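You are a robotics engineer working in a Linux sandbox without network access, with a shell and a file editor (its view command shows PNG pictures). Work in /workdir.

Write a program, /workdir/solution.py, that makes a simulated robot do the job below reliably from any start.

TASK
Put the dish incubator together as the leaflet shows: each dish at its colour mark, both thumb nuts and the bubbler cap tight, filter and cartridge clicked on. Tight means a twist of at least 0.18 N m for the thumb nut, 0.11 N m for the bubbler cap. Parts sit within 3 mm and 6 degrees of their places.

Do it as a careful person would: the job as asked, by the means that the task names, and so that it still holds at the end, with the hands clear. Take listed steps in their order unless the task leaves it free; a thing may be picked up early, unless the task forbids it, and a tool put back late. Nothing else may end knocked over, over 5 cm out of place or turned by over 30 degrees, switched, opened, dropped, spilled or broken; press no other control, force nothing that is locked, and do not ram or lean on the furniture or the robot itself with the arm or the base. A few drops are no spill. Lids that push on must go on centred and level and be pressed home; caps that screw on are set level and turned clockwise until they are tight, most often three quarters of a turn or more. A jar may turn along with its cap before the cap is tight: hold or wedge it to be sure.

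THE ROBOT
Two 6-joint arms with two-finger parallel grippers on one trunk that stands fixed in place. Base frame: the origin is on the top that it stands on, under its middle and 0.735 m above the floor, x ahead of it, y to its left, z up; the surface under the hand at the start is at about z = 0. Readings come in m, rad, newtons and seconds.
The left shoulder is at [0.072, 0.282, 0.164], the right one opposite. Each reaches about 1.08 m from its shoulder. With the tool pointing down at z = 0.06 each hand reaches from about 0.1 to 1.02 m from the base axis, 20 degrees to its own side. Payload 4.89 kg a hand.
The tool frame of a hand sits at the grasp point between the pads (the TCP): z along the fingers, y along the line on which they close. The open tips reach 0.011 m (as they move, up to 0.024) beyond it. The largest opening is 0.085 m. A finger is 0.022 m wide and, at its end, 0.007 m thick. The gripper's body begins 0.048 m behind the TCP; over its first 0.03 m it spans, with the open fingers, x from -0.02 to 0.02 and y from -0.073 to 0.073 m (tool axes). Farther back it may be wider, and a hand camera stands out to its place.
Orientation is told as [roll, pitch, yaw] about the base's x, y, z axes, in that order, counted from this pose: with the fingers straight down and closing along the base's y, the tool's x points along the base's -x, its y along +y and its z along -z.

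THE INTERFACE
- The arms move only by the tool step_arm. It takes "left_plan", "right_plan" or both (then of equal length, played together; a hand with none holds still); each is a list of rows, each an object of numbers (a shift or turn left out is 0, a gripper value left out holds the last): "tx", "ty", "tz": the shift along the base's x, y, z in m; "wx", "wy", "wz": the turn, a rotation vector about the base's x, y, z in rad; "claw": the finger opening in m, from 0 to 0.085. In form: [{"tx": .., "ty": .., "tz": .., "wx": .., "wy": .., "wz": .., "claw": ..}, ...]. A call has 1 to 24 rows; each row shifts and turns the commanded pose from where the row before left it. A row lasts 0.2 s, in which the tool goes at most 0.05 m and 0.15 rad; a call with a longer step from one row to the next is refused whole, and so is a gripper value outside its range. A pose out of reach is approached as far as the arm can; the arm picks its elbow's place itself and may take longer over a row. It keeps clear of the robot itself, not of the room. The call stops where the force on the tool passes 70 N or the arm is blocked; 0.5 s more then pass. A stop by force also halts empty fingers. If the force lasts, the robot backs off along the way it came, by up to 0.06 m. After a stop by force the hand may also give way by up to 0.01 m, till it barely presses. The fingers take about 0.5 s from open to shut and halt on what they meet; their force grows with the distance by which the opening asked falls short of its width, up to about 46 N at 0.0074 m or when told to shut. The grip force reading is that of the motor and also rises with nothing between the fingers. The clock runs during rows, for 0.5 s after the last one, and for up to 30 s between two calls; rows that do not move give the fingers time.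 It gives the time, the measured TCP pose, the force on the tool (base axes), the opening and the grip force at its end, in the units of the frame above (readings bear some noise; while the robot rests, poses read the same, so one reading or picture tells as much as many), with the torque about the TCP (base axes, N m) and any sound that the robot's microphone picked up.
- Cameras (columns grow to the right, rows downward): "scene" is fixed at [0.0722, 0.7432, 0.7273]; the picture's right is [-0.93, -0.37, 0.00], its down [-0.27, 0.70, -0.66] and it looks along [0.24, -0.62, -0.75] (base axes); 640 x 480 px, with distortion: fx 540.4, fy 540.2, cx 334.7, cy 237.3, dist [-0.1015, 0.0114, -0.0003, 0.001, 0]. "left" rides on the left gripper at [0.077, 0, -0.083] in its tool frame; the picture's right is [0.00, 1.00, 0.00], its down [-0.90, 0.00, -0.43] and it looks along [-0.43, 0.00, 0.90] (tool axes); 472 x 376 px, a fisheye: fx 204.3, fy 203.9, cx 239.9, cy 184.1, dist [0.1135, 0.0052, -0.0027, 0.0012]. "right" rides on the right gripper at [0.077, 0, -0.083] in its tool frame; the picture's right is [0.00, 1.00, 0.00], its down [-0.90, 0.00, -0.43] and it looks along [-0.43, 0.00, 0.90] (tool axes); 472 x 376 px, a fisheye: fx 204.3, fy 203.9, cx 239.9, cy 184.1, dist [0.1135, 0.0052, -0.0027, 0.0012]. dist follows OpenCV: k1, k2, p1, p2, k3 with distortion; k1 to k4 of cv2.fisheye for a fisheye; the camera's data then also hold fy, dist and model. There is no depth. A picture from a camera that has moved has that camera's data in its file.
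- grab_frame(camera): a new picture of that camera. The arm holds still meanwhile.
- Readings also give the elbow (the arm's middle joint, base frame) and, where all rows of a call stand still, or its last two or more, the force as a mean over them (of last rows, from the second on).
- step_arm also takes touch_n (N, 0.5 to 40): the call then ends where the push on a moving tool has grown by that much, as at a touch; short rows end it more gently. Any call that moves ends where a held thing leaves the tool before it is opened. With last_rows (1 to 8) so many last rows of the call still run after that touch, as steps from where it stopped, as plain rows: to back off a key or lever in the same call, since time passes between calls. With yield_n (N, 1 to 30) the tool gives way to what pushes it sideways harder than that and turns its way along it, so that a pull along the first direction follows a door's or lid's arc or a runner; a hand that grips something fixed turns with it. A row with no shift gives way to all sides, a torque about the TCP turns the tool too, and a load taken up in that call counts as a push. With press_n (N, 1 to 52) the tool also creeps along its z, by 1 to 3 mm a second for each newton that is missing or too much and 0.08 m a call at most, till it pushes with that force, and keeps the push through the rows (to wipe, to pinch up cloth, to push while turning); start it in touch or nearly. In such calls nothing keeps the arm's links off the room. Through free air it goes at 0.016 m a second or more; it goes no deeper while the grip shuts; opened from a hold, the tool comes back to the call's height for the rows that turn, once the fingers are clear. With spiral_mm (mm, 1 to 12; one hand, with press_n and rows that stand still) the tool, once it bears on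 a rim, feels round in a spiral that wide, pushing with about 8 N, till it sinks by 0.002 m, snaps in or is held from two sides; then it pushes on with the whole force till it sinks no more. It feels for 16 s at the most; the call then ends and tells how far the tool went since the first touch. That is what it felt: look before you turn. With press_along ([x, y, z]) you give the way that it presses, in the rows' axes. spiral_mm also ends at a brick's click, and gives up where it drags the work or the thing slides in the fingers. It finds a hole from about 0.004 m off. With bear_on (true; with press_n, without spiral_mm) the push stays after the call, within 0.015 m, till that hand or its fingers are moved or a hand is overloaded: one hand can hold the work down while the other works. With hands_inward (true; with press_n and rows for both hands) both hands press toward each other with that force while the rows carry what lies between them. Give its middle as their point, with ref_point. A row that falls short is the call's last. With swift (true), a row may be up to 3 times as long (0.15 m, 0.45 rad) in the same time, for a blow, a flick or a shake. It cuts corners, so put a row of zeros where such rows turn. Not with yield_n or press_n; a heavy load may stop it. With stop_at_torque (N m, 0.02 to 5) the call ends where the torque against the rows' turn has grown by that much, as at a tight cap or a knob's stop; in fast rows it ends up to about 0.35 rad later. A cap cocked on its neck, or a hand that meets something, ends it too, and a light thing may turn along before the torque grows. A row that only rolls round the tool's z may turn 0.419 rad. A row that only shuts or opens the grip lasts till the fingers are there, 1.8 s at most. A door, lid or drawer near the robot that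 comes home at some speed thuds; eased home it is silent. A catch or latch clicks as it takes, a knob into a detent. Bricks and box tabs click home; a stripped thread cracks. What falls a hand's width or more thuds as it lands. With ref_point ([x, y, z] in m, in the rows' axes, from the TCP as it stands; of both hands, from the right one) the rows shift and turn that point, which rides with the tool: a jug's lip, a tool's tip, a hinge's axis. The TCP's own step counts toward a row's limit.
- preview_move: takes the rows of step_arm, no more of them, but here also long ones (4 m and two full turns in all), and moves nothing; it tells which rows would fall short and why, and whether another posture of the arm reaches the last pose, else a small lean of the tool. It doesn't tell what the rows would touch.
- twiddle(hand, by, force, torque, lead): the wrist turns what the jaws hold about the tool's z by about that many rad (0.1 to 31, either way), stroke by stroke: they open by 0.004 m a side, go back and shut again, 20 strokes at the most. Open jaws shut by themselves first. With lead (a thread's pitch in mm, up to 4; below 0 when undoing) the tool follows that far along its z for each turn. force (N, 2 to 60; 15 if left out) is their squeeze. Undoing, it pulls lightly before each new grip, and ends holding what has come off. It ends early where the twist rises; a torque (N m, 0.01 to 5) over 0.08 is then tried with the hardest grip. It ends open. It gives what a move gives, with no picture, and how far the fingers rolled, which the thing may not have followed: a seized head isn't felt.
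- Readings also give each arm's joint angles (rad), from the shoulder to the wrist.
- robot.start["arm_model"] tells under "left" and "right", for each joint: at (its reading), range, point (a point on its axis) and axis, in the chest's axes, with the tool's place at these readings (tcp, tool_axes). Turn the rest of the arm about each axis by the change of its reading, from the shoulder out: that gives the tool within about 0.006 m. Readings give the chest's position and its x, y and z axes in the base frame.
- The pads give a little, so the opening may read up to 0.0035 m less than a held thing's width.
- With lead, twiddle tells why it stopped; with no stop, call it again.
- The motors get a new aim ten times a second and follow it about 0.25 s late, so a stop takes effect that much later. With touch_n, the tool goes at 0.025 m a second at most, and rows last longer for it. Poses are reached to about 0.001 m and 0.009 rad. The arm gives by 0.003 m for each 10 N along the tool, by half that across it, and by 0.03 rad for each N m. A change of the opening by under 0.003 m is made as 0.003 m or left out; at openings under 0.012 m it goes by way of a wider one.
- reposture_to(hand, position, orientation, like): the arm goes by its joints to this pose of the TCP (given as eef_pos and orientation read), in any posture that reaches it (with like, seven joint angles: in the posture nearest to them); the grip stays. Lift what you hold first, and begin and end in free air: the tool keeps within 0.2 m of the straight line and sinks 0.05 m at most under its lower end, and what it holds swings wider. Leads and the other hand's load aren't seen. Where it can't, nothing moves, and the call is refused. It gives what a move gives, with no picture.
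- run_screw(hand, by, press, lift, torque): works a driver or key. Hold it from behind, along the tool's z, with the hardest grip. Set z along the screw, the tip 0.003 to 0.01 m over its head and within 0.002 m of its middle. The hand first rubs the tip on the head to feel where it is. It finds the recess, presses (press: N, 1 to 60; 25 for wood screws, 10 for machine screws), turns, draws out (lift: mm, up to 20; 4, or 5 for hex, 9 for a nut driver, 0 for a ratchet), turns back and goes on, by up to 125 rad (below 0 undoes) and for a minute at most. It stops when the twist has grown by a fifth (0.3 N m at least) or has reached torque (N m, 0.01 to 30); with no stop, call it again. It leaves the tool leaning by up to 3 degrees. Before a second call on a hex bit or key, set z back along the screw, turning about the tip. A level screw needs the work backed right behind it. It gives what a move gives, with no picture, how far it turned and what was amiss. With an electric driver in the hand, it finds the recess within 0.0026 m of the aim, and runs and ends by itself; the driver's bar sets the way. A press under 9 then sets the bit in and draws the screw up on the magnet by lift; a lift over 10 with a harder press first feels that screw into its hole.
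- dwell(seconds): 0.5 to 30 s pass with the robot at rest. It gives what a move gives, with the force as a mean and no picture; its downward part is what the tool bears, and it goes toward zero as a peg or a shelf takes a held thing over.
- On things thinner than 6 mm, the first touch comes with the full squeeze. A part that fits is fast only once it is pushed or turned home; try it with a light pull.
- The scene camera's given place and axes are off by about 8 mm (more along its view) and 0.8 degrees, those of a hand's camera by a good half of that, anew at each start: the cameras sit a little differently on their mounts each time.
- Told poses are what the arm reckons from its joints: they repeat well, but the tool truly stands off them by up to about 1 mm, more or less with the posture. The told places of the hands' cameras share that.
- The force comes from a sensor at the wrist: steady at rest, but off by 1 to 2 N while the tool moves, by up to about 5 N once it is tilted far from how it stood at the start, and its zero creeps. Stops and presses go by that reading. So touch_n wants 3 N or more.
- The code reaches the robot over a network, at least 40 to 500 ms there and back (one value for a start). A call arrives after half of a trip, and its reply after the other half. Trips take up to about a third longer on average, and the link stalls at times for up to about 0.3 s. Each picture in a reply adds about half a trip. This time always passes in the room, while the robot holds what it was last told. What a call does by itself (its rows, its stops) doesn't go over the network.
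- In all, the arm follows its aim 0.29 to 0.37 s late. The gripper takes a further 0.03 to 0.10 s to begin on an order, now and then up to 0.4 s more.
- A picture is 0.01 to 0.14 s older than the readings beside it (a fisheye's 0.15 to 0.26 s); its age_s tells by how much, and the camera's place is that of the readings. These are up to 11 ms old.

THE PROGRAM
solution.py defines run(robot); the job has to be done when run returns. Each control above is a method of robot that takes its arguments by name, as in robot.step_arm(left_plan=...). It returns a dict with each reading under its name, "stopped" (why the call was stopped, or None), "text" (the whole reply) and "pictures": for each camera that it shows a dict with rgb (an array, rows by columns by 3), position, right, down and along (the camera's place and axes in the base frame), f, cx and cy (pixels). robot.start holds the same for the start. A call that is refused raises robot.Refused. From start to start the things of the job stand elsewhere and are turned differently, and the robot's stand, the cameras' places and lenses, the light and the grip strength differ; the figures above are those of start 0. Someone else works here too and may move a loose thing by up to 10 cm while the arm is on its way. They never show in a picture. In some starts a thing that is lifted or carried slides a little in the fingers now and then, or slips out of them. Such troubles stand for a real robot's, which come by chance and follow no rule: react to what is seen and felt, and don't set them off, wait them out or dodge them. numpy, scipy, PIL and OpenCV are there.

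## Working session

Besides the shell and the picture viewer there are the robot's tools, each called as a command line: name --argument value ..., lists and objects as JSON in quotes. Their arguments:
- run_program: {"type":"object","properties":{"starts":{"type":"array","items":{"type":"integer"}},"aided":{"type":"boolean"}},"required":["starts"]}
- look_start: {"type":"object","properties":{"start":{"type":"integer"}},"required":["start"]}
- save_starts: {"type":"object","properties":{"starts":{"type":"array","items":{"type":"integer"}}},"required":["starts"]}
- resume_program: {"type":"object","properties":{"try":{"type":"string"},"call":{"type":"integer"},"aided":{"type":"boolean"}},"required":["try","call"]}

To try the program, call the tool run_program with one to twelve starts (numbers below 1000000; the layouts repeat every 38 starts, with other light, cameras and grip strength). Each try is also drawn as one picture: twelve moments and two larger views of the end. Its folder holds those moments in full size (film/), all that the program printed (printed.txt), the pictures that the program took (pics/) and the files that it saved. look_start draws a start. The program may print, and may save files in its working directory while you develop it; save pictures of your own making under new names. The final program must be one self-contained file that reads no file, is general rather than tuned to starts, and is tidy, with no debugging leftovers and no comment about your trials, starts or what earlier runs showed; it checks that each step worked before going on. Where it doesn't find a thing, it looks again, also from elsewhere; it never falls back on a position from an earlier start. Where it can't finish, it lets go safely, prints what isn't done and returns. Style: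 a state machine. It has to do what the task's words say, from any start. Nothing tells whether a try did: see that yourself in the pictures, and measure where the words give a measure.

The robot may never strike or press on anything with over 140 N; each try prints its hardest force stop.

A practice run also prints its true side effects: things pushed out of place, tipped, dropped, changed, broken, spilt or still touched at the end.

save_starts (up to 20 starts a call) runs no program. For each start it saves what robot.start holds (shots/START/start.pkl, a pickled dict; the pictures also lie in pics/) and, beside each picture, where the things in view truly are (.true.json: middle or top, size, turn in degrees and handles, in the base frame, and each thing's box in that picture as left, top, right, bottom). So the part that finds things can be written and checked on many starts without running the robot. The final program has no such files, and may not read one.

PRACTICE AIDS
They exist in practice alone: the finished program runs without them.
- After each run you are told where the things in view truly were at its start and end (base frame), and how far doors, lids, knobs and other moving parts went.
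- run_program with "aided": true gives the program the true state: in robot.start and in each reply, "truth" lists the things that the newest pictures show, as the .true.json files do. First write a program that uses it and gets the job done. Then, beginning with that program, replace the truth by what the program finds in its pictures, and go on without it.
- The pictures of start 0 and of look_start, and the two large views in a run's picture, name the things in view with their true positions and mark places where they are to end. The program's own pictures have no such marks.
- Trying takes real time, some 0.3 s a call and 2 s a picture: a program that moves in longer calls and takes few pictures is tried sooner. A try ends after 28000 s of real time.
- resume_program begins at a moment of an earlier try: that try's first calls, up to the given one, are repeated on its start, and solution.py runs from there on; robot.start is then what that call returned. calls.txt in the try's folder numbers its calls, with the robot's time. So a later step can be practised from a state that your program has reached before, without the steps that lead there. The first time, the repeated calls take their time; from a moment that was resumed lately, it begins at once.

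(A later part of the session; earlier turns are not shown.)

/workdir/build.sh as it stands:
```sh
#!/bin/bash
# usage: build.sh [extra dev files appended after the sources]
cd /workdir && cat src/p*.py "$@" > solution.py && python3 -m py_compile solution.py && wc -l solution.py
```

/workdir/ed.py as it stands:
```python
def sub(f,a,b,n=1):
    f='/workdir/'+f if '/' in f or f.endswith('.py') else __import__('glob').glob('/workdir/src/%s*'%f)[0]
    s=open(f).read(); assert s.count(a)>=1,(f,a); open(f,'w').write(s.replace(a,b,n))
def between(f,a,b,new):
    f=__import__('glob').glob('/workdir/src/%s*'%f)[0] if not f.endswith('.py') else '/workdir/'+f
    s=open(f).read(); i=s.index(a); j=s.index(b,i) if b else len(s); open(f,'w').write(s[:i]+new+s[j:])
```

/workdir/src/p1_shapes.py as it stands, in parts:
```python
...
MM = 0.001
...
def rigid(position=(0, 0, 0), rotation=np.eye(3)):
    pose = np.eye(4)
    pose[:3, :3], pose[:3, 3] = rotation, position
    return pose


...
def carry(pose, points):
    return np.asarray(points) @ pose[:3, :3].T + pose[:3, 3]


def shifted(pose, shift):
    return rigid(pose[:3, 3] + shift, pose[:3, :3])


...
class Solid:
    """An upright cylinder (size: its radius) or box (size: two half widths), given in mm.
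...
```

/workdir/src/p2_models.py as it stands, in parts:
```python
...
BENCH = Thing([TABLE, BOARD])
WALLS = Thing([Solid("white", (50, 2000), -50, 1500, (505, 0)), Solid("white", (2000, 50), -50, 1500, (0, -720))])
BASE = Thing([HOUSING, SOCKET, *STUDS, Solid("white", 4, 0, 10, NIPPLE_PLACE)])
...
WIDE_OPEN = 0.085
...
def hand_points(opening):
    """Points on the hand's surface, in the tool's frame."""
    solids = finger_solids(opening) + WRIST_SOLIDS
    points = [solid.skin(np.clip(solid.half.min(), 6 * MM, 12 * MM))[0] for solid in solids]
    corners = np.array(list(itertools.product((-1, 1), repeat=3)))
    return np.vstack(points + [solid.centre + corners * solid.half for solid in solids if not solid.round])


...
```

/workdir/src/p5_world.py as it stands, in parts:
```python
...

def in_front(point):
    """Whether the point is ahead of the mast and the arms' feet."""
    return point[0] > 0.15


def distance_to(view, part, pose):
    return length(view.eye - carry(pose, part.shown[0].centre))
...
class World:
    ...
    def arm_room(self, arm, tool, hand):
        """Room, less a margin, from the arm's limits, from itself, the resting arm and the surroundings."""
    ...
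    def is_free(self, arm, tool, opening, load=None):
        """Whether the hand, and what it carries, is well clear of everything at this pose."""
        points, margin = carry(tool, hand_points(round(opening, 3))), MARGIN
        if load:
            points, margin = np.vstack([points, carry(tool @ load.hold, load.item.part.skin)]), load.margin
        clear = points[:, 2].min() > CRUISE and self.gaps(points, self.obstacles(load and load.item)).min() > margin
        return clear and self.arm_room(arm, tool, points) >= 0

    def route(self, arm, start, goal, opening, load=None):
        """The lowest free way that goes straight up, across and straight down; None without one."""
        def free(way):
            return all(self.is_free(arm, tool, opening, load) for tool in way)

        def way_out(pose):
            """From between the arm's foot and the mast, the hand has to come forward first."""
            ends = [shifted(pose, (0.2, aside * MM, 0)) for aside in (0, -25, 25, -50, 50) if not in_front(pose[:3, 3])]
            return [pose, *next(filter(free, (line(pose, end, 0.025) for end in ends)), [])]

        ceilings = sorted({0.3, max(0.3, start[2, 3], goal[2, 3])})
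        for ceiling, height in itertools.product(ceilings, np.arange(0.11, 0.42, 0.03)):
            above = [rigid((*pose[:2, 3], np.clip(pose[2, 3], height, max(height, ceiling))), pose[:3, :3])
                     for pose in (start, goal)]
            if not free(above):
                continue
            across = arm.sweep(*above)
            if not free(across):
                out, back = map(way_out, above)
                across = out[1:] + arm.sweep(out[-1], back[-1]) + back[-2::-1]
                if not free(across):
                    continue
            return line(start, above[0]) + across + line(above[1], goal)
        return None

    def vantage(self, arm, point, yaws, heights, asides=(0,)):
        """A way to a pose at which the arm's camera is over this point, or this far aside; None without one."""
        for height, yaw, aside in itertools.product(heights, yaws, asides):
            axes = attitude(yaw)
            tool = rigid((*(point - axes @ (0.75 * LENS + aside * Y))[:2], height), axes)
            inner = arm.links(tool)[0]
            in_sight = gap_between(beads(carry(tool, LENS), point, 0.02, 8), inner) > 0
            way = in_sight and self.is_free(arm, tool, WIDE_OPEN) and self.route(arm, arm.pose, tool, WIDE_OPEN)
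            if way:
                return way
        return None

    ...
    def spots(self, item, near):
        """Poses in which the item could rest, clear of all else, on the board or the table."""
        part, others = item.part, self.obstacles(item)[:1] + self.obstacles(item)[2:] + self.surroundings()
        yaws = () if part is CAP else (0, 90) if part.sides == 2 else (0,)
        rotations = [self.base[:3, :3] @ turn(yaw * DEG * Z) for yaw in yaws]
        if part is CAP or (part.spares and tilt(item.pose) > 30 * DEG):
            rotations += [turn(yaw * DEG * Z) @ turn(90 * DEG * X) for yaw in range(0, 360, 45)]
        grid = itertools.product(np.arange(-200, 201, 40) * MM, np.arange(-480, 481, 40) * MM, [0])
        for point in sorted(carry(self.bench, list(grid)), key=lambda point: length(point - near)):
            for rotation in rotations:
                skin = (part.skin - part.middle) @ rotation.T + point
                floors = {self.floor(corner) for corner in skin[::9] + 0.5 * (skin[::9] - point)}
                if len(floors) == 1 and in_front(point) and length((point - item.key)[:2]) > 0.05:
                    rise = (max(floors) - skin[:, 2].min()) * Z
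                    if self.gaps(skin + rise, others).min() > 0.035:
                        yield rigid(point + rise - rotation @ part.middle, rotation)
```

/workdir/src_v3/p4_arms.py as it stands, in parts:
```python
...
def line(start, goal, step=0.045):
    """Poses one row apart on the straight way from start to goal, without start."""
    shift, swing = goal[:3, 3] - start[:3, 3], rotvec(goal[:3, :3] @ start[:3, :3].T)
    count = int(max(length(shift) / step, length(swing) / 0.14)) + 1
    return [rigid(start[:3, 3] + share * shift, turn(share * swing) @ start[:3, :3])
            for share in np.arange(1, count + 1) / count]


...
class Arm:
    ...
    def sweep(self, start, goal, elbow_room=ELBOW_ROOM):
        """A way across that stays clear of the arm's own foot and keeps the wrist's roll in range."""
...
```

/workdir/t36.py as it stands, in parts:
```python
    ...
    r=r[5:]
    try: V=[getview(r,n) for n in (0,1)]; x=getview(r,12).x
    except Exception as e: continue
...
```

View /workdir/view/a.png

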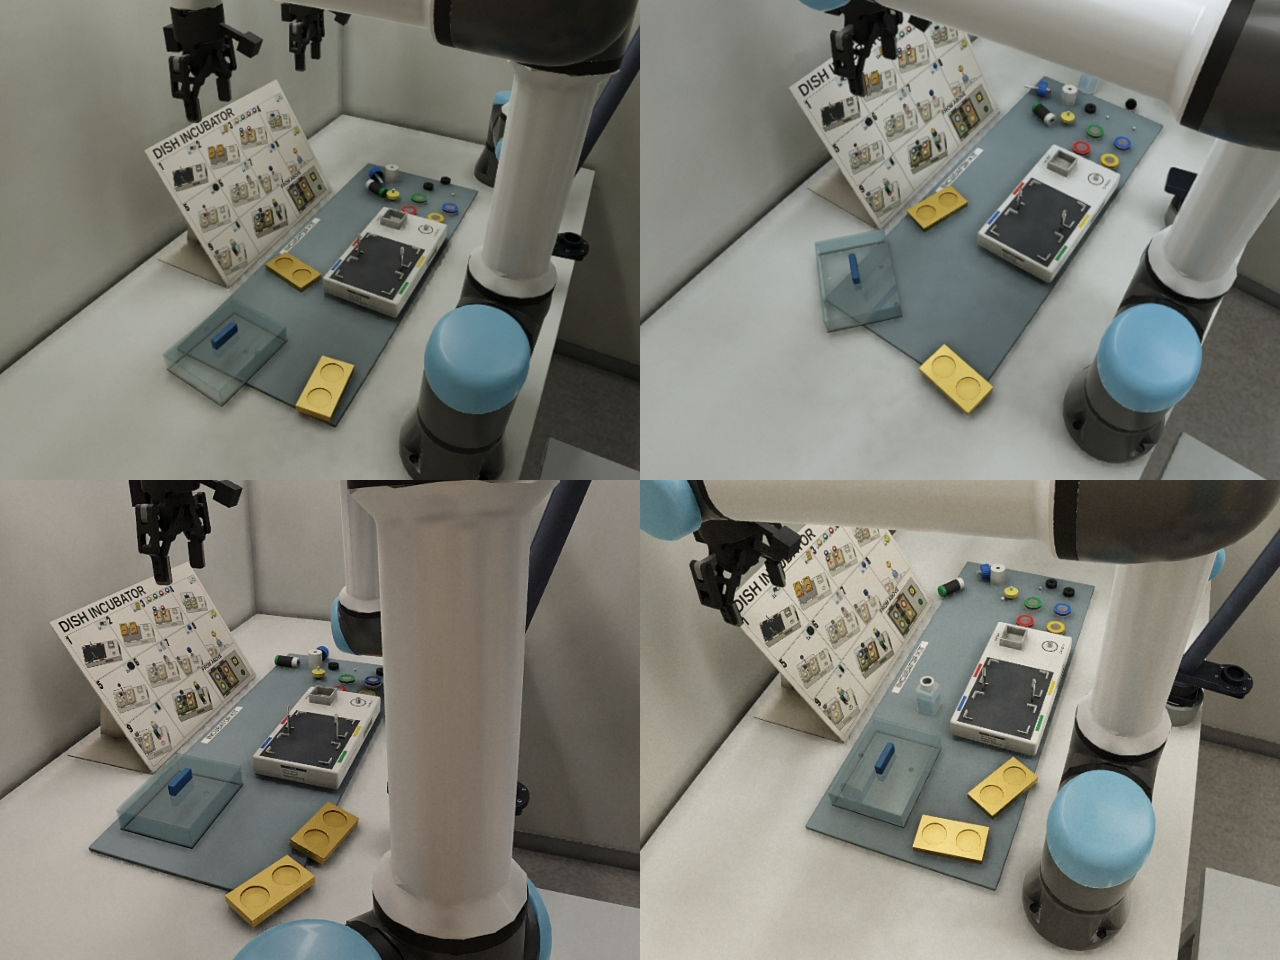

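```bash
cd /workdir && sed -i 's/x=getview(r,12).x/x=getview(r,12).x; getview(r,30)/' t36.py && python3 t36.py 2>&1 | grep -v -i warn
```

```text
024_start0 [(-670, 0.09, 0.0), (470, 0.107, 0.0)] bench [277.   85.1] 4
024_start3 [(-675, 0.142, 0.0), (465, 0.125, 0.0)] bench [250.5 -42.9] 12
027_start103 [(-680, 0.141, 0.0), (470, 0.115, 0.0)] bench [278.4  29.5] 7
027_start104 [(-690, 0.132, 0.0), (465, 0.11, 0.0)] bench [257.1  16.3] -5
027_start106 [(-670, 0.131, 0.0), (465, 0.132, 0.0)] bench [246.6  91.2] 3
027_start111 [(-675, 0.151, 0.0), (465, 0.111, 0.0)] bench [247.9 -31.5] 6
027_start76 [(-680, 0.025, 0.0), (465, 0.117, 0.0)] bench [275.6  84.5] 4
027_start77 [(-675, 0.115, 0.0), (470, 0.118, 0.0)] bench [ 263.4 -127. ] 9
027_start81 [(-675, 0.141, 0.0), (470, 0.105, 0.0)] bench [281.8  -4. ] 4
027_start85 [(-675, 0.157, 0.0), (470, 0.099, 0.0)] bench [282.3  46.5] -8
027_start87 [(-675, 0.13, 0.0), (465, 0.122, 0.0)] bench [203.8 -24.3] 4
027_start88 [(-675, 0.132, 0.0), (465, 0.105, 0.0)] bench [265.1 -20.6] 2
027_start90 [(-675, 0.129, 0.0), (465, 0.134, 0.0)] bench [ 268.3 -119.8] 12
Traceback (most recent call last):
  File "/workdir/t36.py", line 22, in <module>
    im=np.vstack([np.hstack(rows[i:i+6]) for i in range(0,24,6)])
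                  ~~~~~~~~~^^^^^^^^^^^^^
ValueError: need at least one array to concatenate
```

```bash
cd /workdir && python3 - <<'E'
from ed import *
between('p5','    def route(','    def vantage(','''    def way_out(self, arm, pose):
        """The roomiest way forward, out of the gap between the arm's foot and the mast."""
        way = [pose]
        while way[-1][0, 3] < 0.24:
            options = [shifted(way[-1], np.array([20, aside, 0]) * MM) for aside in (0, -6, 6, -15, 15)]
            way.append(max(options, key=lambda tool: self.arm_room(arm, tool, carry(tool, hand_points(WIDE_OPEN)))))
        return way

    def route(self, arm, start, goal, opening, load=None):
        """The lowest free way that goes straight up, across and straight down; None without one."""
        def free(way):
            return all(self.is_free(arm, tool, opening, load) for tool in way)

        ceilings = sorted({0.3, max(0.3, start[2, 3], goal[2, 3])})
        for direct, ceiling, height in itertools.product((True, False), ceilings, np.arange(0.11, 0.42, 0.02)):
            above = [rigid((*pose[:2, 3], np.clip(pose[2, 3], height, max(height, ceiling))), pose[:3, :3])
                     for pose in (start, goal)]
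            if free(above):
                out, back = ([pose] if direct else self.way_out(arm, pose) for pose in above)
                across = out[1:] + arm.sweep(out[-1], back[-1]) + back[-2::-1]
                if free(across):
                    return line(start, above[0]) + across + line(above[1], goal)
        return None

''')
sub('p2','(505, 0)), Solid("white", (2000, 50), -50, 1500, (0, -720))','(516, 0)), Solid("white", (2000, 50), -50, 1500, (0, -728))')
sub('p5','''def in_front(point):
    """Whether the point is ahead of the mast and the arms' feet."""
    return point[0] > 0.15


''','')
sub('p5','in_front(point) and','point[0] > 0.15 and')
E
./build.sh log.py; python3 t32.py
```

```text
2100 solution.py
bottle grasps ['right w34 lean 60/60 gap 9.9 route on', 'right w34 lean 60/60 gap 9.9 route on'] 1.7
bottle detours ['right w34 lean 60/60 gap 9.9 route on', 'right w34 lean 60/60 gap 9.9 route on', 'right w34 lean 60/60 gap 9.9 route on'] 3.1
bottle grasps [] 0.0
bottle detours ['right w34 lean 30/30 gap 5.5 route on', 'right w34 lean 30/30 gap 5.5 route on', 'right w34 lean 30/30 gap 5.5 route on'] 5.5
171 [   7.3 -397.4  -35.3]
thumb nut grasps [] 0.1
thumb nut detours [] 0.1
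81 [   9.2 -395.2  -35.3]
thumb nut grasps ['left w25 lean 30/60 gap 2.4 route on', 'left w25 lean 30/60 gap 2.4 route on', 'left w25 lean 30/60 gap 4.6 route on'] 0.8
thumb nut detours [] 2.7
-9 [  11.3 -397.1  -35.3]
thumb nut grasps [] 0.1
thumb nut detours [] 0.1
-99 [   9.4 -399.2  -35.3]
thumb nut grasps [] 0.2
thumb nut detours [] 0.7
```

run_program --starts '[76,77,81,90,106,104,83,87,53,108,111,103]' --aided true

```text
start 76: the program ran to its end; ended at 1480 s after 562 calls; force stops 0; side effects: none; picture: runs/028_start76/film.png
truly, at the start (base frame, m): dish plate middle [0.219, 0.294, 0.015], turned 157.0 degrees; dish plate middle [0.256, 0.41, 0.015], turned 101.0 degrees; blue culture dish middle [0.263, -0.174, 0.015], turned -86.0 degrees; red culture dish middle [0.323, -0.105, 0.015], turned -86.0 degrees; green culture dish middle [0.327, -0.169, 0.015], turned -86.0 degrees; yellow culture dish middle [0.258, -0.109, 0.015], turned -86.0 degrees; chamber cover middle [0.4, 0.342, 0.037], turned -86.0 degrees; humidifier bottle middle [0.405, 0.18, 0.042], turned 88.0 degrees; thumb nut middle [0.268, -0.241, 0.015], turned -86.0 degrees; thumb nut middle [0.313, -0.256, 0.015], turned 166.0 degrees; bubbler cap middle [0.454, -0.237, 0.025], turned 28.0 degrees; gas filter middle [0.382, -0.18, 0.024], turned -95.0 degrees; carbon cartridge middle [0.514, -0.15, 0.021], turned 64.0 degrees; incubator leaflet middle [0.618, 0.108, 0.133], turned -86.0 degrees
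truly, at the end (base frame, m): dish plate middle [0.276, 0.09, 0.055], turned -86.0 degrees; dish plate middle [0.269, 0.177, 0.055], turned 95.0 degrees; blue culture dish middle [0.295, 0.179, 0.064], turned -65.0 degrees; red culture dish middle [0.302, 0.092, 0.064], turned -126.0 degrees; green culture dish middle [0.243, 0.175, 0.064], turned -65.0 degrees; yellow culture dish middle [0.251, 0.088, 0.064], turned 171.0 degrees; chamber cover middle [0.272, 0.133, 0.077], turned 95.0 degrees; humidifier bottle middle [0.314, -0.004, 0.082], turned 4.0 degrees; thumb nut middle [0.317, 0.137, 0.093], turned -72.0 degrees; thumb nut middle [0.229, 0.131, 0.093], turned 155.0 degrees; bubbler cap middle [0.314, -0.004, 0.099], turned -30.0 degrees; gas filter middle [0.314, -0.004, 0.137], turned -101.0 degrees; carbon cartridge middle [0.244, -0.018, 0.077], turned -156.0 degrees
dish plate: it does not go in
dish plate: it does not go in
All done.
real 3979 s, calls 562, pictures 72

start 77: the program ran to its end; ended at 1145 s after 388 calls; force stops 0; side effects: none; picture: runs/028_start77/film.png
truly, at the start (base frame, m): dish plate middle [0.237, 0.087, 0.015], turned 99.0 degrees; dish plate middle [0.182, 0.2, 0.015], turned -171.0 degrees; blue culture dish middle [0.272, -0.387, 0.015], turned -81.0 degrees; red culture dish middle [0.344, -0.307, 0.015], turned 102.0 degrees; green culture dish middle [0.354, -0.412, 0.015], turned 92.0 degrees; yellow culture dish middle [0.262, -0.322, 0.015], turned -81.0 degrees; chamber cover middle [0.365, 0.14, 0.037], turned -81.0 degrees; humidifier bottle middle [0.371, -0.046, 0.042], turned -11.0 degrees; thumb nut middle [0.283, -0.453, 0.015], turned -81.0 degrees; thumb nut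 middle [0.372, -0.46, 0.015], turned -163.0 degrees; bubbler cap middle [0.506, -0.555, 0.017], turned 103.0 degrees; gas filter middle [0.417, -0.367, 0.024], turned 42.0 degrees; carbon cartridge middle [0.586, -0.318, 0.013], turned -128.0 degrees; incubator leaflet middle [0.601, -0.076, 0.133], turned -81.0 degrees; incubator kit board middle [0.335, -0.118, 0.023], turned -81.0 degrees; incubator base middle [0.264, -0.13, 0.055], turned -81.0 degrees
truly, at the end (base frame, m): dish plate middle [0.247, -0.037, 0.055], turned 101.0 degrees; dish plate middle [0.262, -0.122, 0.055], turned 99.0 degrees; blue culture dish middle [0.273, -0.032, 0.064], turned -46.0 degrees; red culture dish middle [0.287, -0.118, 0.064], turned -149.0 degrees; green culture dish middle [0.222, -0.042, 0.064], turned -141.0 degrees; yellow culture dish middle [0.235, -0.126, 0.064], turned -24.0 degrees; chamber cover middle [0.255, -0.079, 0.077], turned -80.0 degrees; humidifier bottle middle [0.309, -0.214, 0.082], turned 9.0 degrees; thumb nut middle [0.298, -0.072, 0.093], turned -45.0 degrees; thumb nut middle [0.212, -0.086, 0.093], turned -110.0 degrees; bubbler cap middle [0.309, -0.214, 0.099], turned 143.0 degrees; gas filter middle [0.309, -0.214, 0.137], turned 82.0 degrees; carbon cartridge middle [0.241, -0.233, 0.077], turned -140.0 degrees
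cover: the fingers did not close on it
All done.
real 3314 s, calls 388, pictures 69

start 81: the program ran to its end; ended at 1162 s after 392 calls; force stops 0; side effects: none; picture: runs/028_start81/film.png
truly, at the start (base frame, m): dish plate middle [0.319, 0.387, 0.013], turned -107.0 degrees; dish plate middle [0.442, 0.121, 0.015], turned -81.0 degrees; blue culture dish middle [0.25, -0.299, 0.015], turned 86.0 degrees; red culture dish middle [0.339, -0.197, 0.015], turned -27.0 degrees; green culture dish middle [0.325, -0.293, 0.015], turned 81.0 degrees; yellow culture dish middle [0.26, -0.197, 0.015], turned -86.0 degrees; chamber cover middle [0.407, 0.253, 0.037], turned -86.0 degrees; humidifier bottle middle [0.476, -0.009, 0.042], turned 130.0 degrees; thumb nut middle [0.255, -0.386, 0.015], turned -140.0 degrees; thumb nut middle [0.303, -0.361, 0.015], turned -110.0 degrees; bubbler cap middle [0.481, -0.298, 0.025], turned -13.0 degrees; gas filter middle [0.395, -0.292, 0.024], turned 170.0 degrees; carbon cartridge middle [0.611, -0.276, 0.013], turned 174.0 degrees; incubator leaflet middle [0.622, 0.015, 0.133], turned -86.0 degrees; incubator kit board middle [0.353, -0.001, 0.023], turned -86.0 degrees
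truly, at the end (base frame, m): dish plate middle [0.279, 0.003, 0.055], turned -86.0 degrees; dish plate middle [0.276, 0.089, 0.055], turned -86.0 degrees; blue culture dish middle [0.301, 0.091, 0.064], turned 111.0 degrees; red culture dish middle [0.306, 0.004, 0.064], turned -44.0 degrees; green culture dish middle [0.25, 0.087, 0.064], turned 160.0 degrees; yellow culture dish middle [0.254, 0.0, 0.064], turned 179.0 degrees; chamber cover middle [0.278, 0.045, 0.077], turned -86.0 degrees; humidifier bottle middle [0.317, -0.094, 0.082], turned 94.0 degrees; thumb nut middle [0.234, 0.043, 0.093], turned -126.0 degrees; thumb nut middle [0.321, 0.049, 0.093], turned -111.0 degrees; bubbler cap middle [0.317, -0.094, 0.099], turned 114.0 degrees; gas filter middle [0.317, -0.094, 0.137], turned -97.0 degrees; carbon cartridge middle [0.248, -0.106, 0.077], turned 162.0 degrees
thumb nut: it is no longer where it was seen
thumb nut: it is no longer where it was seen
All done.
real 3213 s, calls 392, pictures 71

start 90: the program ran to its end; ended at 1172 s after 397 calls; force stops 0; side effects: none; picture: runs/028_start90/film.png
truly, at the start (base frame, m): dish plate middle [0.434, -0.062, 0.015], turned 112.0 degrees; dish plate middle [0.151, 0.23, 0.015], turned -130.0 degrees; blue culture dish middle [0.29, -0.396, 0.015], turned 3.0 degrees; red culture dish middle [0.341, -0.301, 0.015], turned -78.0 degrees; green culture dish middle [0.355, -0.365, 0.015], turned -78.0 degrees; yellow culture dish middle [0.259, -0.333, 0.015], turned -21.0 degrees; chamber cover middle [0.14, 0.084, 0.037], turned -172.0 degrees; humidifier bottle middle [0.471, -0.134, 0.042], turned 154.0 degrees; thumb nut middle [0.314, -0.47, 0.015],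 turned 112.0 degrees; thumb nut middle [0.357, -0.448, 0.015], turned 129.0 degrees; bubbler cap middle [0.498, -0.427, 0.025], turned 156.0 degrees; gas filter middle [0.421, -0.35, 0.024], turned -78.0 degrees; carbon cartridge middle [0.529, -0.31, 0.021], turned 176.0 degrees; incubator base middle [0.269, -0.123, 0.055], turned -78.0 degrees; incubator kit board middle [0.34, -0.107, 0.023], turned -78.0 degrees; incubator leaflet middle [0.603, -0.05, 0.133], turned -78.0 degrees
truly, at the end (base frame, m): dish plate middle [0.267, -0.114, 0.055], turned 103.0 degrees; dish plate middle [0.248, -0.03, 0.055], turned -78.0 degrees; blue culture dish middle [0.274, -0.024, 0.064], turned 15.0 degrees; red culture dish middle [0.292, -0.107, 0.064], turned -17.0 degrees; green culture dish middle [0.221, -0.035, 0.064], turned -15.0 degrees; yellow culture dish middle [0.242, -0.12, 0.064], turned 22.0 degrees; chamber cover middle [0.257, -0.072, 0.077], turned 103.0 degrees; humidifier bottle middle [0.318, -0.204, 0.082], turned 102.0 degrees; thumb nut middle [0.301, -0.063, 0.093], turned -108.0 degrees; thumb nut middle [0.215, -0.082, 0.093], turned 127.0 degrees; bubbler cap middle [0.318, -0.204, 0.099], turned -66.0 degrees; gas filter middle [0.318, -0.204, 0.137], turned -37.0 degrees; carbon cartridge middle [0.252, -0.227, 0.077], turned 154.0 degrees
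red dish: the fingers did not close on it
All done.
real 3360 s, calls 397, pictures 69

start 106: the program ran to its end; ended at 1266 s after 441 calls; force stops 0; side effects: none; picture: runs/028_start106/film.png
truly, at the start (base frame, m): dish plate middle [0.232, 0.294, 0.015], turned -84.0 degrees; dish plate middle [0.239, 0.389, 0.015], turned -91.0 degrees; blue culture dish middle [0.235, -0.213, 0.015], turned -68.0 degrees; red culture dish middle [0.29, -0.099, 0.015], turned -87.0 degrees; green culture dish middle [0.293, -0.164, 0.015], turned -87.0 degrees; yellow culture dish middle [0.225, -0.103, 0.015], turned -87.0 degrees; chamber cover middle [0.374, 0.347, 0.037], turned -87.0 degrees; humidifier bottle middle [0.368, 0.22, 0.042], turned -56.0 degrees; thumb nut middle [0.241, -0.269, 0.015], turned -146.0 degrees; thumb nut middle [0.308, -0.272, 0.015], turned 15.0 degrees; bubbler cap middle [0.361, -0.246, 0.025], turned 1.0 degrees; gas filter middle [0.36, -0.172, 0.024], turned -160.0 degrees; carbon cartridge middle [0.412, -0.198, 0.021], turned 166.0 degrees; incubator leaflet middle [0.589, 0.067, 0.133], turned -86.0 degrees
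truly, at the end (base frame, m): dish plate middle [0.241, 0.183, 0.055], turned -87.0 degrees; dish plate middle [0.247, 0.098, 0.055], turned -86.0 degrees; blue culture dish middle [0.268, 0.184, 0.064], turned -45.0 degrees; red culture dish middle [0.272, 0.1, 0.064], turned -85.0 degrees; green culture dish middle [0.216, 0.182, 0.064], turned -82.0 degrees; yellow culture dish middle [0.221, 0.096, 0.064], turned -29.0 degrees; chamber cover middle [0.244, 0.141, 0.077], turned 93.0 degrees; humidifier bottle middle [0.283, 0.001, 0.082], turned -176.0 degrees; thumb nut middle [0.287, 0.144, 0.093], turned -130.0 degrees; thumb nut middle [0.2, 0.138, 0.093], turned 17.0 degrees; bubbler cap middle [0.283, 0.001, 0.099], turned -46.0 degrees; gas filter middle [0.283, 0.001, 0.137], turned -91.0 degrees; carbon cartridge middle [0.213, -0.011, 0.077], turned -76.0 degrees
yellow dish: the right hand did not get where it was sent: stopped in row 7 (right hand): the held thing left the tool; the commanded pose is now the measured one
All done.
real 3505 s, calls 441, pictures 73

start 104: the program ran to its end; ended at 1205 s after 390 calls; force stops 0; side effects: none; picture: runs/028_start104/film.png
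truly, at the start (base frame, m): dish plate middle [0.281, 0.209, 0.015], turned -88.0 degrees; dish plate middle [0.265, 0.348, 0.015], turned -110.0 degrees; blue culture dish middle [0.195, -0.235, 0.015], turned -96.0 degrees; red culture dish middle [0.266, -0.178, 0.015], turned -96.0 degrees; green culture dish middle [0.26, -0.242, 0.015], turned -96.0 degrees; yellow culture dish middle [0.202, -0.171, 0.015], turned -96.0 degrees; chamber cover middle [0.422, 0.248, 0.037], turned -96.0 degrees; humidifier bottle middle [0.365, -0.057, 0.042], turned 112.0 degrees; thumb nut middle [0.2, -0.299, 0.016], turned 179.0 degrees; thumb nut middle [0.236, -0.345, 0.015], turned 101.0 degrees; bubbler cap middle [0.389, -0.336, 0.025], turned -157.0 degrees; gas filter middle [0.319, -0.204, 0.024], turned -105.0 degrees; carbon cartridge middle [0.36, -0.264, 0.021], turned 155.0 degrees; incubator leaflet middle [0.603, 0.047, 0.133], turned -96.0 degrees; incubator kit board middle [0.326, 0.007, 0.023], turned -96.0 degrees; incubator base middle [0.255, 0.015, 0.055], turned -96.0 degrees
truly, at the end (base frame, m): dish plate middle [0.265, 0.11, 0.055], turned -95.0 degrees; dish plate middle [0.256, 0.024, 0.055], turned -96.0 degrees; blue culture dish middle [0.291, 0.107, 0.064], turned -82.0 degrees; red culture dish middle [0.282, 0.021, 0.064], turned 12.0 degrees; green culture dish middle [0.239, 0.111, 0.064], turned -81.0 degrees; yellow culture dish middle [0.23, 0.027, 0.064], turned 168.0 degrees; chamber cover middle [0.26, 0.066, 0.077], turned -96.0 degrees; humidifier bottle middle [0.275, -0.078, 0.082], turned -6.0 degrees; thumb nut middle [0.304, 0.062, 0.093], turned -42.0 degrees; thumb nut middle [0.216, 0.071, 0.093], turned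 117.0 degrees; bubbler cap middle [0.275, -0.078, 0.099], turned -162.0 degrees; gas filter middle [0.275, -0.078, 0.137], turned -18.0 degrees; carbon cartridge middle [0.205, -0.077, 0.078], turned 115.0 degrees
All done.
real 3402 s, calls 390, pictures 66

start 83: the program ran to its end; ended at 952 s after 393 calls; force stops 0; side effects: none; picture: runs/028_start83/film.png
truly, at the start (base frame, m): dish plate middle [0.462, 0.157, 0.015], turned -29.0 degrees; dish plate middle [0.299, 0.461, 0.015], turned 68.0 degrees; blue culture dish middle [0.17, -0.153, 0.015], turned -103.0 degrees; red culture dish middle [0.248, -0.104, 0.015], turned -103.0 degrees; green culture dish middle [0.233, -0.167, 0.015], turned -103.0 degrees; yellow culture dish middle [0.184, -0.09, 0.015], turned -103.0 degrees; chamber cover middle [0.521, 0.361, 0.037], turned 126.0 degrees; humidifier bottle middle [0.286, -0.328, 0.038], turned 149.0 degrees; thumb nut middle [0.178, -0.298, 0.013], turned 171.0 degrees; thumb nut middle [0.261, -0.24, 0.015], turned -80.0 degrees; bubbler cap middle [0.391, -0.253, 0.025], turned 147.0 degrees; gas filter middle [0.3, -0.182, 0.024], turned -103.0 degrees; carbon cartridge middle [0.352, -0.177, 0.021], turned -121.0 degrees; incubator leaflet middle [0.591, 0.013, 0.133], turned -103.0 degrees; incubator kit board middle [0.328, 0.073, 0.023], turned -103.0 degrees
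truly, at the end (base frame, m): dish plate middle [0.279, 0.182, 0.055], turned -102.0 degrees; dish plate middle [0.259, 0.097, 0.055], turned 78.0 degrees; blue culture dish middle [0.305, 0.176, 0.064], turned -78.0 degrees; red culture dish middle [0.284, 0.091, 0.064], turned -17.0 degrees; green culture dish middle [0.253, 0.188, 0.064], turned -154.0 degrees; yellow culture dish middle [0.235, 0.103, 0.064], turned -65.0 degrees; chamber cover middle [0.271, 0.14, 0.077], turned 77.0 degrees; humidifier bottle middle [0.286, -0.328, 0.038], turned 150.0 degrees; thumb nut middle [0.247, 0.131, 0.093], turned -114.0 degrees; thumb nut middle [0.313, 0.129, 0.093], turned -86.0 degrees; bubbler cap middle [0.39, -0.236, 0.025], turned 96.0 degrees; gas filter middle [0.3, -0.182, 0.024], turned -103.0 degrees; carbon cartridge middle [0.351, -0.179, 0.021], turned -125.0 degrees
green dish: the fingers did not close on it
yellow dish: the right hand did not get where it was sent: stopped in row 5 (right hand): the arm was blocked (forearm on something outside); the commanded pose is now the measured one
yellow dish: the right hand did not get where it was sent: stopped in row 3 (right hand): the arm was blocked (forearm on something outside); the commanded pose is now the measured one
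thumb nut: neither hand can take it
thumb nut: it is no longer where it was seen
thumb nut: it does not sit right
thumb nut: it is no longer where it was seen
thumb nut: it was not found
Not done: thumb nut, bottle, bubbler cap, gas filter, cartridge
real 2571 s, calls 393, pictures 86

start 87: the program ran to its end; ended at 1278 s after 417 calls; force stops 0; side effects: none; picture: runs/028_start87/film.png
truly, at the start (base frame, m): dish plate middle [0.351, -0.016, 0.015], turned -174.0 degrees; dish plate middle [0.169, 0.278, 0.015], turned -92.0 degrees; blue culture dish middle [0.187, -0.284, 0.015], turned -86.0 degrees; red culture dish middle [0.248, -0.215, 0.015], turned -86.0 degrees; green culture dish middle [0.252, -0.28, 0.015], turned -86.0 degrees; yellow culture dish middle [0.183, -0.219, 0.015], turned -86.0 degrees; chamber cover middle [0.331, 0.259, 0.037], turned 82.0 degrees; humidifier bottle middle [0.504, -0.352, 0.018], turned 83.0 degrees; thumb nut middle [0.211, -0.358, 0.015], turned 172.0 degrees; thumb nut middle [0.256, -0.347, 0.015], turned -86.0 degrees; bubbler cap middle [0.324, -0.373, 0.025], turned -117.0 degrees; gas filter middle [0.332, -0.282, 0.024], turned -30.0 degrees; carbon cartridge middle [0.418, -0.292, 0.021], turned 59.0 degrees; incubator leaflet middle [0.548, -0.061, 0.133], turned -87.0 degrees; incubator kit board middle [0.277, -0.023, 0.023], turned -86.0 degrees
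truly, at the end (base frame, m): dish plate middle [0.204, -0.018, 0.055], turned 94.0 degrees; dish plate middle [0.198, 0.067, 0.055], turned -86.0 degrees; blue culture dish middle [0.224, 0.068, 0.064], turned -86.0 degrees; red culture dish middle [0.229, -0.015, 0.064], turned -86.0 degrees; green culture dish middle [0.172, 0.064, 0.064], turned 22.0 degrees; yellow culture dish middle [0.177, -0.02, 0.064], turned -43.0 degrees; chamber cover middle [0.201, 0.024, 0.077], turned -87.0 degrees; humidifier bottle middle [0.239, -0.115, 0.082], turned 94.0 degrees; thumb nut middle [0.245, 0.027, 0.093], turned -1.0 degrees; thumb nut middle [0.157, 0.022, 0.093], turned -68.0 degrees; bubbler cap middle [0.239, -0.115, 0.099], turned 25.0 degrees; gas filter middle [0.239, -0.115, 0.137], turned 37.0 degrees; carbon cartridge middle [0.17, -0.128, 0.077], turned 162.0 degrees
All done.
real 3451 s, calls 417, pictures 70

start 53: the program ran to its end; ended at 1193 s after 403 calls; force stops 0; side effects: none; picture: runs/028_start53/film.png
truly, at the start (base frame, m): dish plate middle [0.422, 0.148, 0.015], turned 66.0 degrees; dish plate middle [0.263, 0.387, 0.015], turned 178.0 degrees; blue culture dish middle [0.166, -0.184, 0.015], turned -131.0 degrees; red culture dish middle [0.254, -0.138, 0.015], turned -99.0 degrees; green culture dish middle [0.244, -0.202, 0.015], turned -99.0 degrees; yellow culture dish middle [0.189, -0.128, 0.015], turned -99.0 degrees; chamber cover middle [0.441, 0.377, 0.037], turned 76.0 degrees; humidifier bottle middle [0.033, -0.277, 0.034], turned 28.0 degrees; thumb nut middle [0.197, -0.312, 0.015], turned 158.0 degrees; thumb nut middle [0.233, -0.268, 0.015], turned -99.0 degrees; bubbler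 cap middle [0.362, -0.256, 0.025], turned -53.0 degrees; gas filter middle [0.305, -0.187, 0.024], turned -15.0 degrees; carbon cartridge middle [0.35, -0.206, 0.021], turned 148.0 degrees; incubator leaflet middle [0.589, 0.002, 0.133], turned -99.0 degrees; incubator kit board middle [0.322, 0.044, 0.023], turned -99.0 degrees
truly, at the end (base frame, m): dish plate middle [0.252, 0.063, 0.055], turned 81.0 degrees; dish plate middle [0.265, 0.149, 0.055], turned 81.0 degrees; blue culture dish middle [0.29, 0.145, 0.064], turned -78.0 degrees; red culture dish middle [0.278, 0.059, 0.064], turned -137.0 degrees; green culture dish middle [0.24, 0.153, 0.064], turned -52.0 degrees; yellow culture dish middle [0.227, 0.067, 0.064], turned -65.0 degrees; chamber cover middle [0.258, 0.106, 0.077], turned -99.0 degrees; humidifier bottle middle [0.268, -0.038, 0.082], turned -99.0 degrees; thumb nut middle [0.215, 0.113, 0.093], turned 173.0 degrees; thumb nut middle [0.302, 0.1, 0.093], turned -68.0 degrees; bubbler cap middle [0.268, -0.038, 0.099], turned 89.0 degrees; gas filter middle [0.268, -0.038, 0.137], turned 58.0 degrees; carbon cartridge middle [0.197, -0.035, 0.077], turned -171.0 degrees
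yellow dish: the fingers did not close on it
All done.
real 3368 s, calls 403, pictures 69

start 108: the program ran to its end; ended at 441 s after 214 calls; force stops 0; side effects: none; picture: runs/028_start108/film.png
truly, at the start (base frame, m): dish plate middle [0.158, 0.038, 0.013], turned -15.0 degrees; dish plate middle [0.192, 0.165, 0.015], turned -29.0 degrees; blue culture dish middle [0.197, -0.468, 0.015], turned 102.0 degrees; red culture dish middle [0.259, -0.397, 0.015], turned -93.0 degrees; green culture dish middle [0.256, -0.462, 0.015], turned -93.0 degrees; yellow culture dish middle [0.194, -0.394, 0.015], turned -93.0 degrees; chamber cover middle [0.389, 0.038, 0.037], turned -93.0 degrees; humidifier bottle middle [0.095, -0.559, 0.018], turned 156.0 degrees; thumb nut middle [0.188, -0.526, 0.015], turned -93.0 degrees; thumb nut middle [0.305, -0.525, 0.015], turned -25.0 degrees; bubbler cap middle [0.349, -0.585, 0.025], turned 128.0 degrees; gas filter middle [0.324, -0.465, 0.024], turned -93.0 degrees; carbon cartridge middle [0.418, -0.512, 0.021], turned 32.0 degrees; incubator leaflet middle [0.578, -0.245, 0.133], turned -92.0 degrees; incubator kit board middle [0.308, -0.209, 0.023], turned -93.0 degrees; incubator base middle [0.236, -0.205, 0.055], turned -93.0 degrees
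truly, at the end (base frame, m): dish plate middle [0.235, -0.197, 0.055], turned 88.0 degrees; dish plate middle [0.241, -0.11, 0.055], turned 87.0 degrees; blue culture dish middle [0.267, -0.111, 0.064], turned 142.0 degrees; red culture dish middle [0.261, -0.198, 0.064], turned -17.0 degrees; green culture dish middle [0.216, -0.108, 0.064], turned -73.0 degrees; yellow culture dish middle [0.231, -0.157, 0.062], turned -167.0 degrees; chamber cover middle [0.389, 0.038, 0.037], turned -93.0 degrees; humidifier bottle middle [0.095, -0.559, 0.018], turned 156.0 degrees; thumb nut middle [0.188, -0.526, 0.015], turned -93.0 degrees; thumb nut middle [0.305, -0.525, 0.015], turned -25.0 degrees; bubbler cap middle [0.332, -0.583, 0.025], turned 175.0 degrees; gas filter middle [0.324, -0.465, 0.024], turned -93.0 degrees; carbon cartridge middle [0.418, -0.51, 0.021], turned 86.0 degrees
yellow dish: it lies otherwise than it seemed
yellow dish: the fingers did not close on it
yellow dish: the right hand did not get where it was sent: stopped in row 20 (right hand): the held thing left the tool; the commanded pose is now the measured one
yellow dish: it lies otherwise than it seemed
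yellow dish: it lies otherwise than it seemed
yellow dish: neither hand can take it
yellow dish: it lies otherwise than it seemed
Not done: yellow dish, cover, thumb nut, thumb nut, bottle, bubbler cap, gas filter, cartridge
real 1032 s, calls 214, pictures 46

start 111: the program ran to its end; ended at 1136 s after 370 calls; force stops 0; side effects: none; picture: runs/028_start111/film.png
truly, at the start (base frame, m): dish plate middle [0.405, 0.068, 0.015], turned 132.0 degrees; dish plate middle [0.22, 0.228, 0.015], turned -144.0 degrees; blue culture dish middle [0.241, -0.29, 0.015], turned -84.0 degrees; red culture dish middle [0.299, -0.219, 0.015], turned -84.0 degrees; green culture dish middle [0.317, -0.324, 0.015], turned -132.0 degrees; yellow culture dish middle [0.234, -0.226, 0.015], turned -84.0 degrees; chamber cover middle [0.366, 0.229, 0.037], turned -84.0 degrees; humidifier bottle middle [0.557, -0.327, 0.018], turned -73.0 degrees; thumb nut middle [0.249, -0.401, 0.015], turned -179.0 degrees; thumb nut middle [0.339, -0.382, 0.015], turned 94.0 degrees; bubbler cap middle [0.411, -0.339, 0.043], turned -84.0 degrees; gas filter middle [0.378, -0.293, 0.024], turned 77.0 degrees; carbon cartridge middle [0.482, -0.239, 0.021], turned -107.0 degrees; incubator leaflet middle [0.589, 0.0, 0.133], turned -84.0 degrees; incubator kit board middle [0.32, -0.026, 0.023], turned -84.0 degrees; incubator base middle [0.249, -0.033, 0.055], turned -84.0 degrees
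truly, at the end (base frame, m): dish plate middle [0.247, -0.025, 0.055], turned 96.0 degrees; dish plate middle [0.238, 0.06, 0.055], turned 96.0 degrees; blue culture dish middle [0.264, 0.062, 0.064], turned -57.0 degrees; red culture dish middle [0.274, -0.023, 0.064], turned -121.0 degrees; green culture dish middle [0.213, 0.058, 0.064], turned -165.0 degrees; yellow culture dish middle [0.222, -0.029, 0.064], turned 166.0 degrees; chamber cover middle [0.242, 0.018, 0.077], turned -84.0 degrees; humidifier bottle middle [0.288, -0.12, 0.082], turned 6.0 degrees; thumb nut middle [0.286, 0.022, 0.093], turned 179.0 degrees; thumb nut middle [0.199, 0.013, 0.093], turned 136.0 degrees; bubbler cap middle [0.288, -0.12, 0.099], turned -32.0 degrees; gas filter middle [0.288, -0.12, 0.137], turned 179.0 degrees; carbon cartridge middle [0.219, -0.135, 0.077], turned 104.0 degrees
All done.
real 3251 s, calls 370, pictures 64

start 103: the program ran to its end; ended at 1204 s after 390 calls; force stops 0; side effects: none; picture: runs/028_start103/film.png
truly, at the start (base frame, m): dish plate middle [0.416, 0.117, 0.015], turned -3.0 degrees; dish plate middle [0.221, 0.381, 0.015], turned 105.0 degrees; blue culture dish middle [0.261, -0.274, 0.015], turned 36.0 degrees; red culture dish middle [0.334, -0.157, 0.015], turned -83.0 degrees; green culture dish middle [0.343, -0.221, 0.015], turned -83.0 degrees; yellow culture dish middle [0.27, -0.165, 0.015], turned -83.0 degrees; chamber cover middle [0.419, 0.374, 0.037], turned 56.0 degrees; humidifier bottle middle [0.493, 0.001, 0.042], turned -82.0 degrees; thumb nut middle [0.305, -0.328, 0.015], turned 18.0 degrees; thumb nut middle [0.382, -0.297, 0.015], turned 137.0 degrees; bubbler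 cap middle [0.435, -0.298, 0.025], turned 167.0 degrees; gas filter middle [0.401, -0.224, 0.024], turned -54.0 degrees; carbon cartridge middle [0.439, -0.168, 0.021], turned -77.0 degrees; incubator leaflet middle [0.617, 0.071, 0.133], turned -83.0 degrees; incubator kit board middle [0.35, 0.037, 0.023], turned -83.0 degrees; incubator base middle [0.279, 0.028, 0.055], turned -83.0 degrees
truly, at the end (base frame, m): dish plate middle [0.278, 0.036, 0.055], turned 97.0 degrees; dish plate middle [0.265, 0.122, 0.055], turned 98.0 degrees; blue culture dish middle [0.291, 0.125, 0.064], turned 140.0 degrees; red culture dish middle [0.303, 0.038, 0.064], turned -119.0 degrees; green culture dish middle [0.24, 0.119, 0.064], turned -62.0 degrees; yellow culture dish middle [0.252, 0.032, 0.064], turned -180.0 degrees; chamber cover middle [0.271, 0.079, 0.077], turned -83.0 degrees; humidifier bottle middle [0.32, -0.058, 0.082], turned -82.0 degrees; thumb nut middle [0.315, 0.085, 0.093], turned 92.0 degrees; thumb nut middle [0.228, 0.073, 0.093], turned 152.0 degrees; bubbler cap middle [0.32, -0.058, 0.099], turned -105.0 degrees; gas filter middle [0.32, -0.058, 0.137], turned -68.0 degrees; carbon cartridge middle [0.253, -0.074, 0.078], turned 130.0 degrees
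All done.
real 3428 s, calls 390, pictures 66
```

```bash
cd /workdir && cp -r src src_v4 && cat lg.sh; ./lg.sh 028_start76 '.' 60 170 | head -62
```

```text
#!/bin/bash
# lg.sh RUN FROMPATTERN [N]
sed -n "/$2/,\$p" /workdir/runs/$1*/log.txt | sed -E 's/ +/ /g; s/ cpu0\.[0-9]//; s/ yaw 0//; s/the (left|right) tool went since the first touch/went/; s/fingers rolled/rolled/' | head -${3:-200} | cut -c1-${4:-200}
survey None c29 v0 t44 r128 cpu15.5 missing [] {'blue': (69, 93), 'red': (69, 7), 'green': (-69, 93), 'yellow': (-69, 7)} cam [array([ 1.8, -4.1, -9.6]), array([-3.2, -3.
inspect dish plate c33 v10 t65 r166 
plan dish plate c35 v11 t70 r175 right lean 0/0 gap 8.0/8.1 aside False
approach dish plate c39 v11 t78 r189 err[-0.9 -0.7 -0.5] tilt 0/0 yaw -0
grip dish plate c42 v12 t84 r201 w 56.0
deliver dish plate c45 v12 t89 r219 hold err[-1.3 0.1 7.7] tilt 0/0 base[ 0.3 -0.4]
 feel True [-0.3 0.3 10.5] F [ 0.1 -0.1 -1.9]
 feel True [ 1.7 0.7 12.5] F [-0.1 -0.2 -1.5]
 feel True [ 0.2 1.5 11.3] F [ 0. -0.4 -1.6]
 feel True [-1.8 1.2 11. ] F [-0.1 -0.9 -1.4]
 feel True [-1.4 -0.7 8. ] F [ 0. 0. -1.9]
 feel True [-0.5 -0.8 10.3] F [-0.2 0. -1.4]
 feel True [ 1.4 -0.9 12.6] F [-0.3 -0.2 -1.2]
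 feel True [-0.5 0.2 7.9] F [ 0.4 -0.4 -0.9]
 feel True [ 0.2 -0.7 11.2] F [ 0. 0.1 -0.9]
 feel True [ 3.2 1.3 12.8] F [ 0.4 -0.1 -1. ]
 feel True [ 1.6 2.6 12.8] F [ 0.1 -0.3 -1.3]
 feel True [-0.7 4.2 13.1] F [ 0. -0.4 -1.1]
 feel True [-2.3 2.4 13.1] F [ 0.1 -0.7 -1.2]
 feel True [-3.5 -0.3 12.8] F [ 0. -0.2 -1.3]
 feel True [-2.2 -1.4 11.2] F [-0.4 -0.6 -1.1]
 feel True [-0.9 -3.3 12.9] F [-0.4 -0.7 -1.2]
 feel True [ 2.1 -2.5 13. ] F [-0.2 0. -1.2]
 feel True [ 2.9 -1.5 12.6] F [-0.3 0.2 -1.5]
 feel True [ 0. 0.2 11.2] F [ 0.5 0.1 -1.4]
 feel True [-0.9 0.1 7.9] F [ 0.4 -0.2 -1.2]
 feel True [ 0.4 -0.5 10.8] F [ 0.2 -0.2 -1. ]
seat dish plate c109 v13 t217 r593 
dish plate: it does not go in
recover dish plate c110 v13 t217 r594 
put_aside dish plate c115 v13 t232 r625 
inspect dish plate c119 v13 t242 r646 
plan dish plate c120 v14 t242 r647 left lean 15/15 gap 7.6/7.7 aside False
approach dish plate c123 v14 t247 r658 err[-0.1 -0.7 -0.5] tilt 0/0 yaw -0
grip dish plate c126 v15 t253 r679 w 56.0
deliver dish plate c128 v15 t257 r698 hold err[0.2 0.4 0.5] tilt 0/0 yaw -1 base[-0.6 -0.8]
 feel True [-0.4 1. 0.9] F [-0.7 -0.9 -1.2]
seat dish plate c133 v16 t268 r734 
 settle dish plate m 0.56 d[-0.4 -0.3 -0. ] a0.3 err[ 0. -0.9 -0.5] tilt 0/0 yaw -1 base[-0.7 -0.8]
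check dish plate c134 v16 t268 r736 
inspect dish plate c138 v17 t272 r751 cpu3.7 
plan dish plate c139 v18 t272 r759 left lean 0/0 gap 8.0/8.1 aside False
approach dish plate c142 v18 t280 r776 err[-0.5 -0.1 -0.5] tilt 0/0 yaw -0
grip dish plate c145 v19 t286 r790 w 56.0
deliver dish plate c147 v19 t291 r810 hold err[-0.2 0.6 7.1] tilt 0/1 yaw -0 base[-0.3 -0.9]
 feel True [ 0.3 -0.2 7. ] F [-0.4 -0.9 -1.6]
 feel True [ 1.6 0.2 10.7] F [ 0.3 -1.1 -1.5]
 feel True [0.3 1.5 7. ] F [ 0.7 -0.5 -1.6]
 feel True [-1.1 1.1 7.4] F [ 0.8 -0.6 -2.2]
 feel True [-1.5 -0.8 10.6] F [ 0. -0.7 -1. ]
 feel True [ 0.2 -1.9 11.7] F [ 0.3 -0.4 -1.5]
 feel True [ 1.3 -0.7 10.2] F [-0.2 -1.1 -1.5]
 feel True [0.4 0.3 7. ] F [ 0.3 -0.1 -1.7]
 feel True [ 0.3 -0.3 9.6] F [ 0.4 -0.2 -1.2]
 feel True [ 2.9 0.7 11.6] F [-0.1 0.4 -2.1]
 feel True [ 1.8 3.6 11.9] F [ 0.4 -0.4 -1.6]
 feel True [-0.5 3. 11.9] F [-0.3 -0.4 -1.2]
 feel True [-1.9 1.7 10.9] F [ 1. 0. -1.4]
 feel True [-3.4 -0.3 12. ] F [ 0.4 -0.1 -1.1]
 feel True [-2.1 -2.1 12. ] F [ 1.1 -0.4 -1. ]
```

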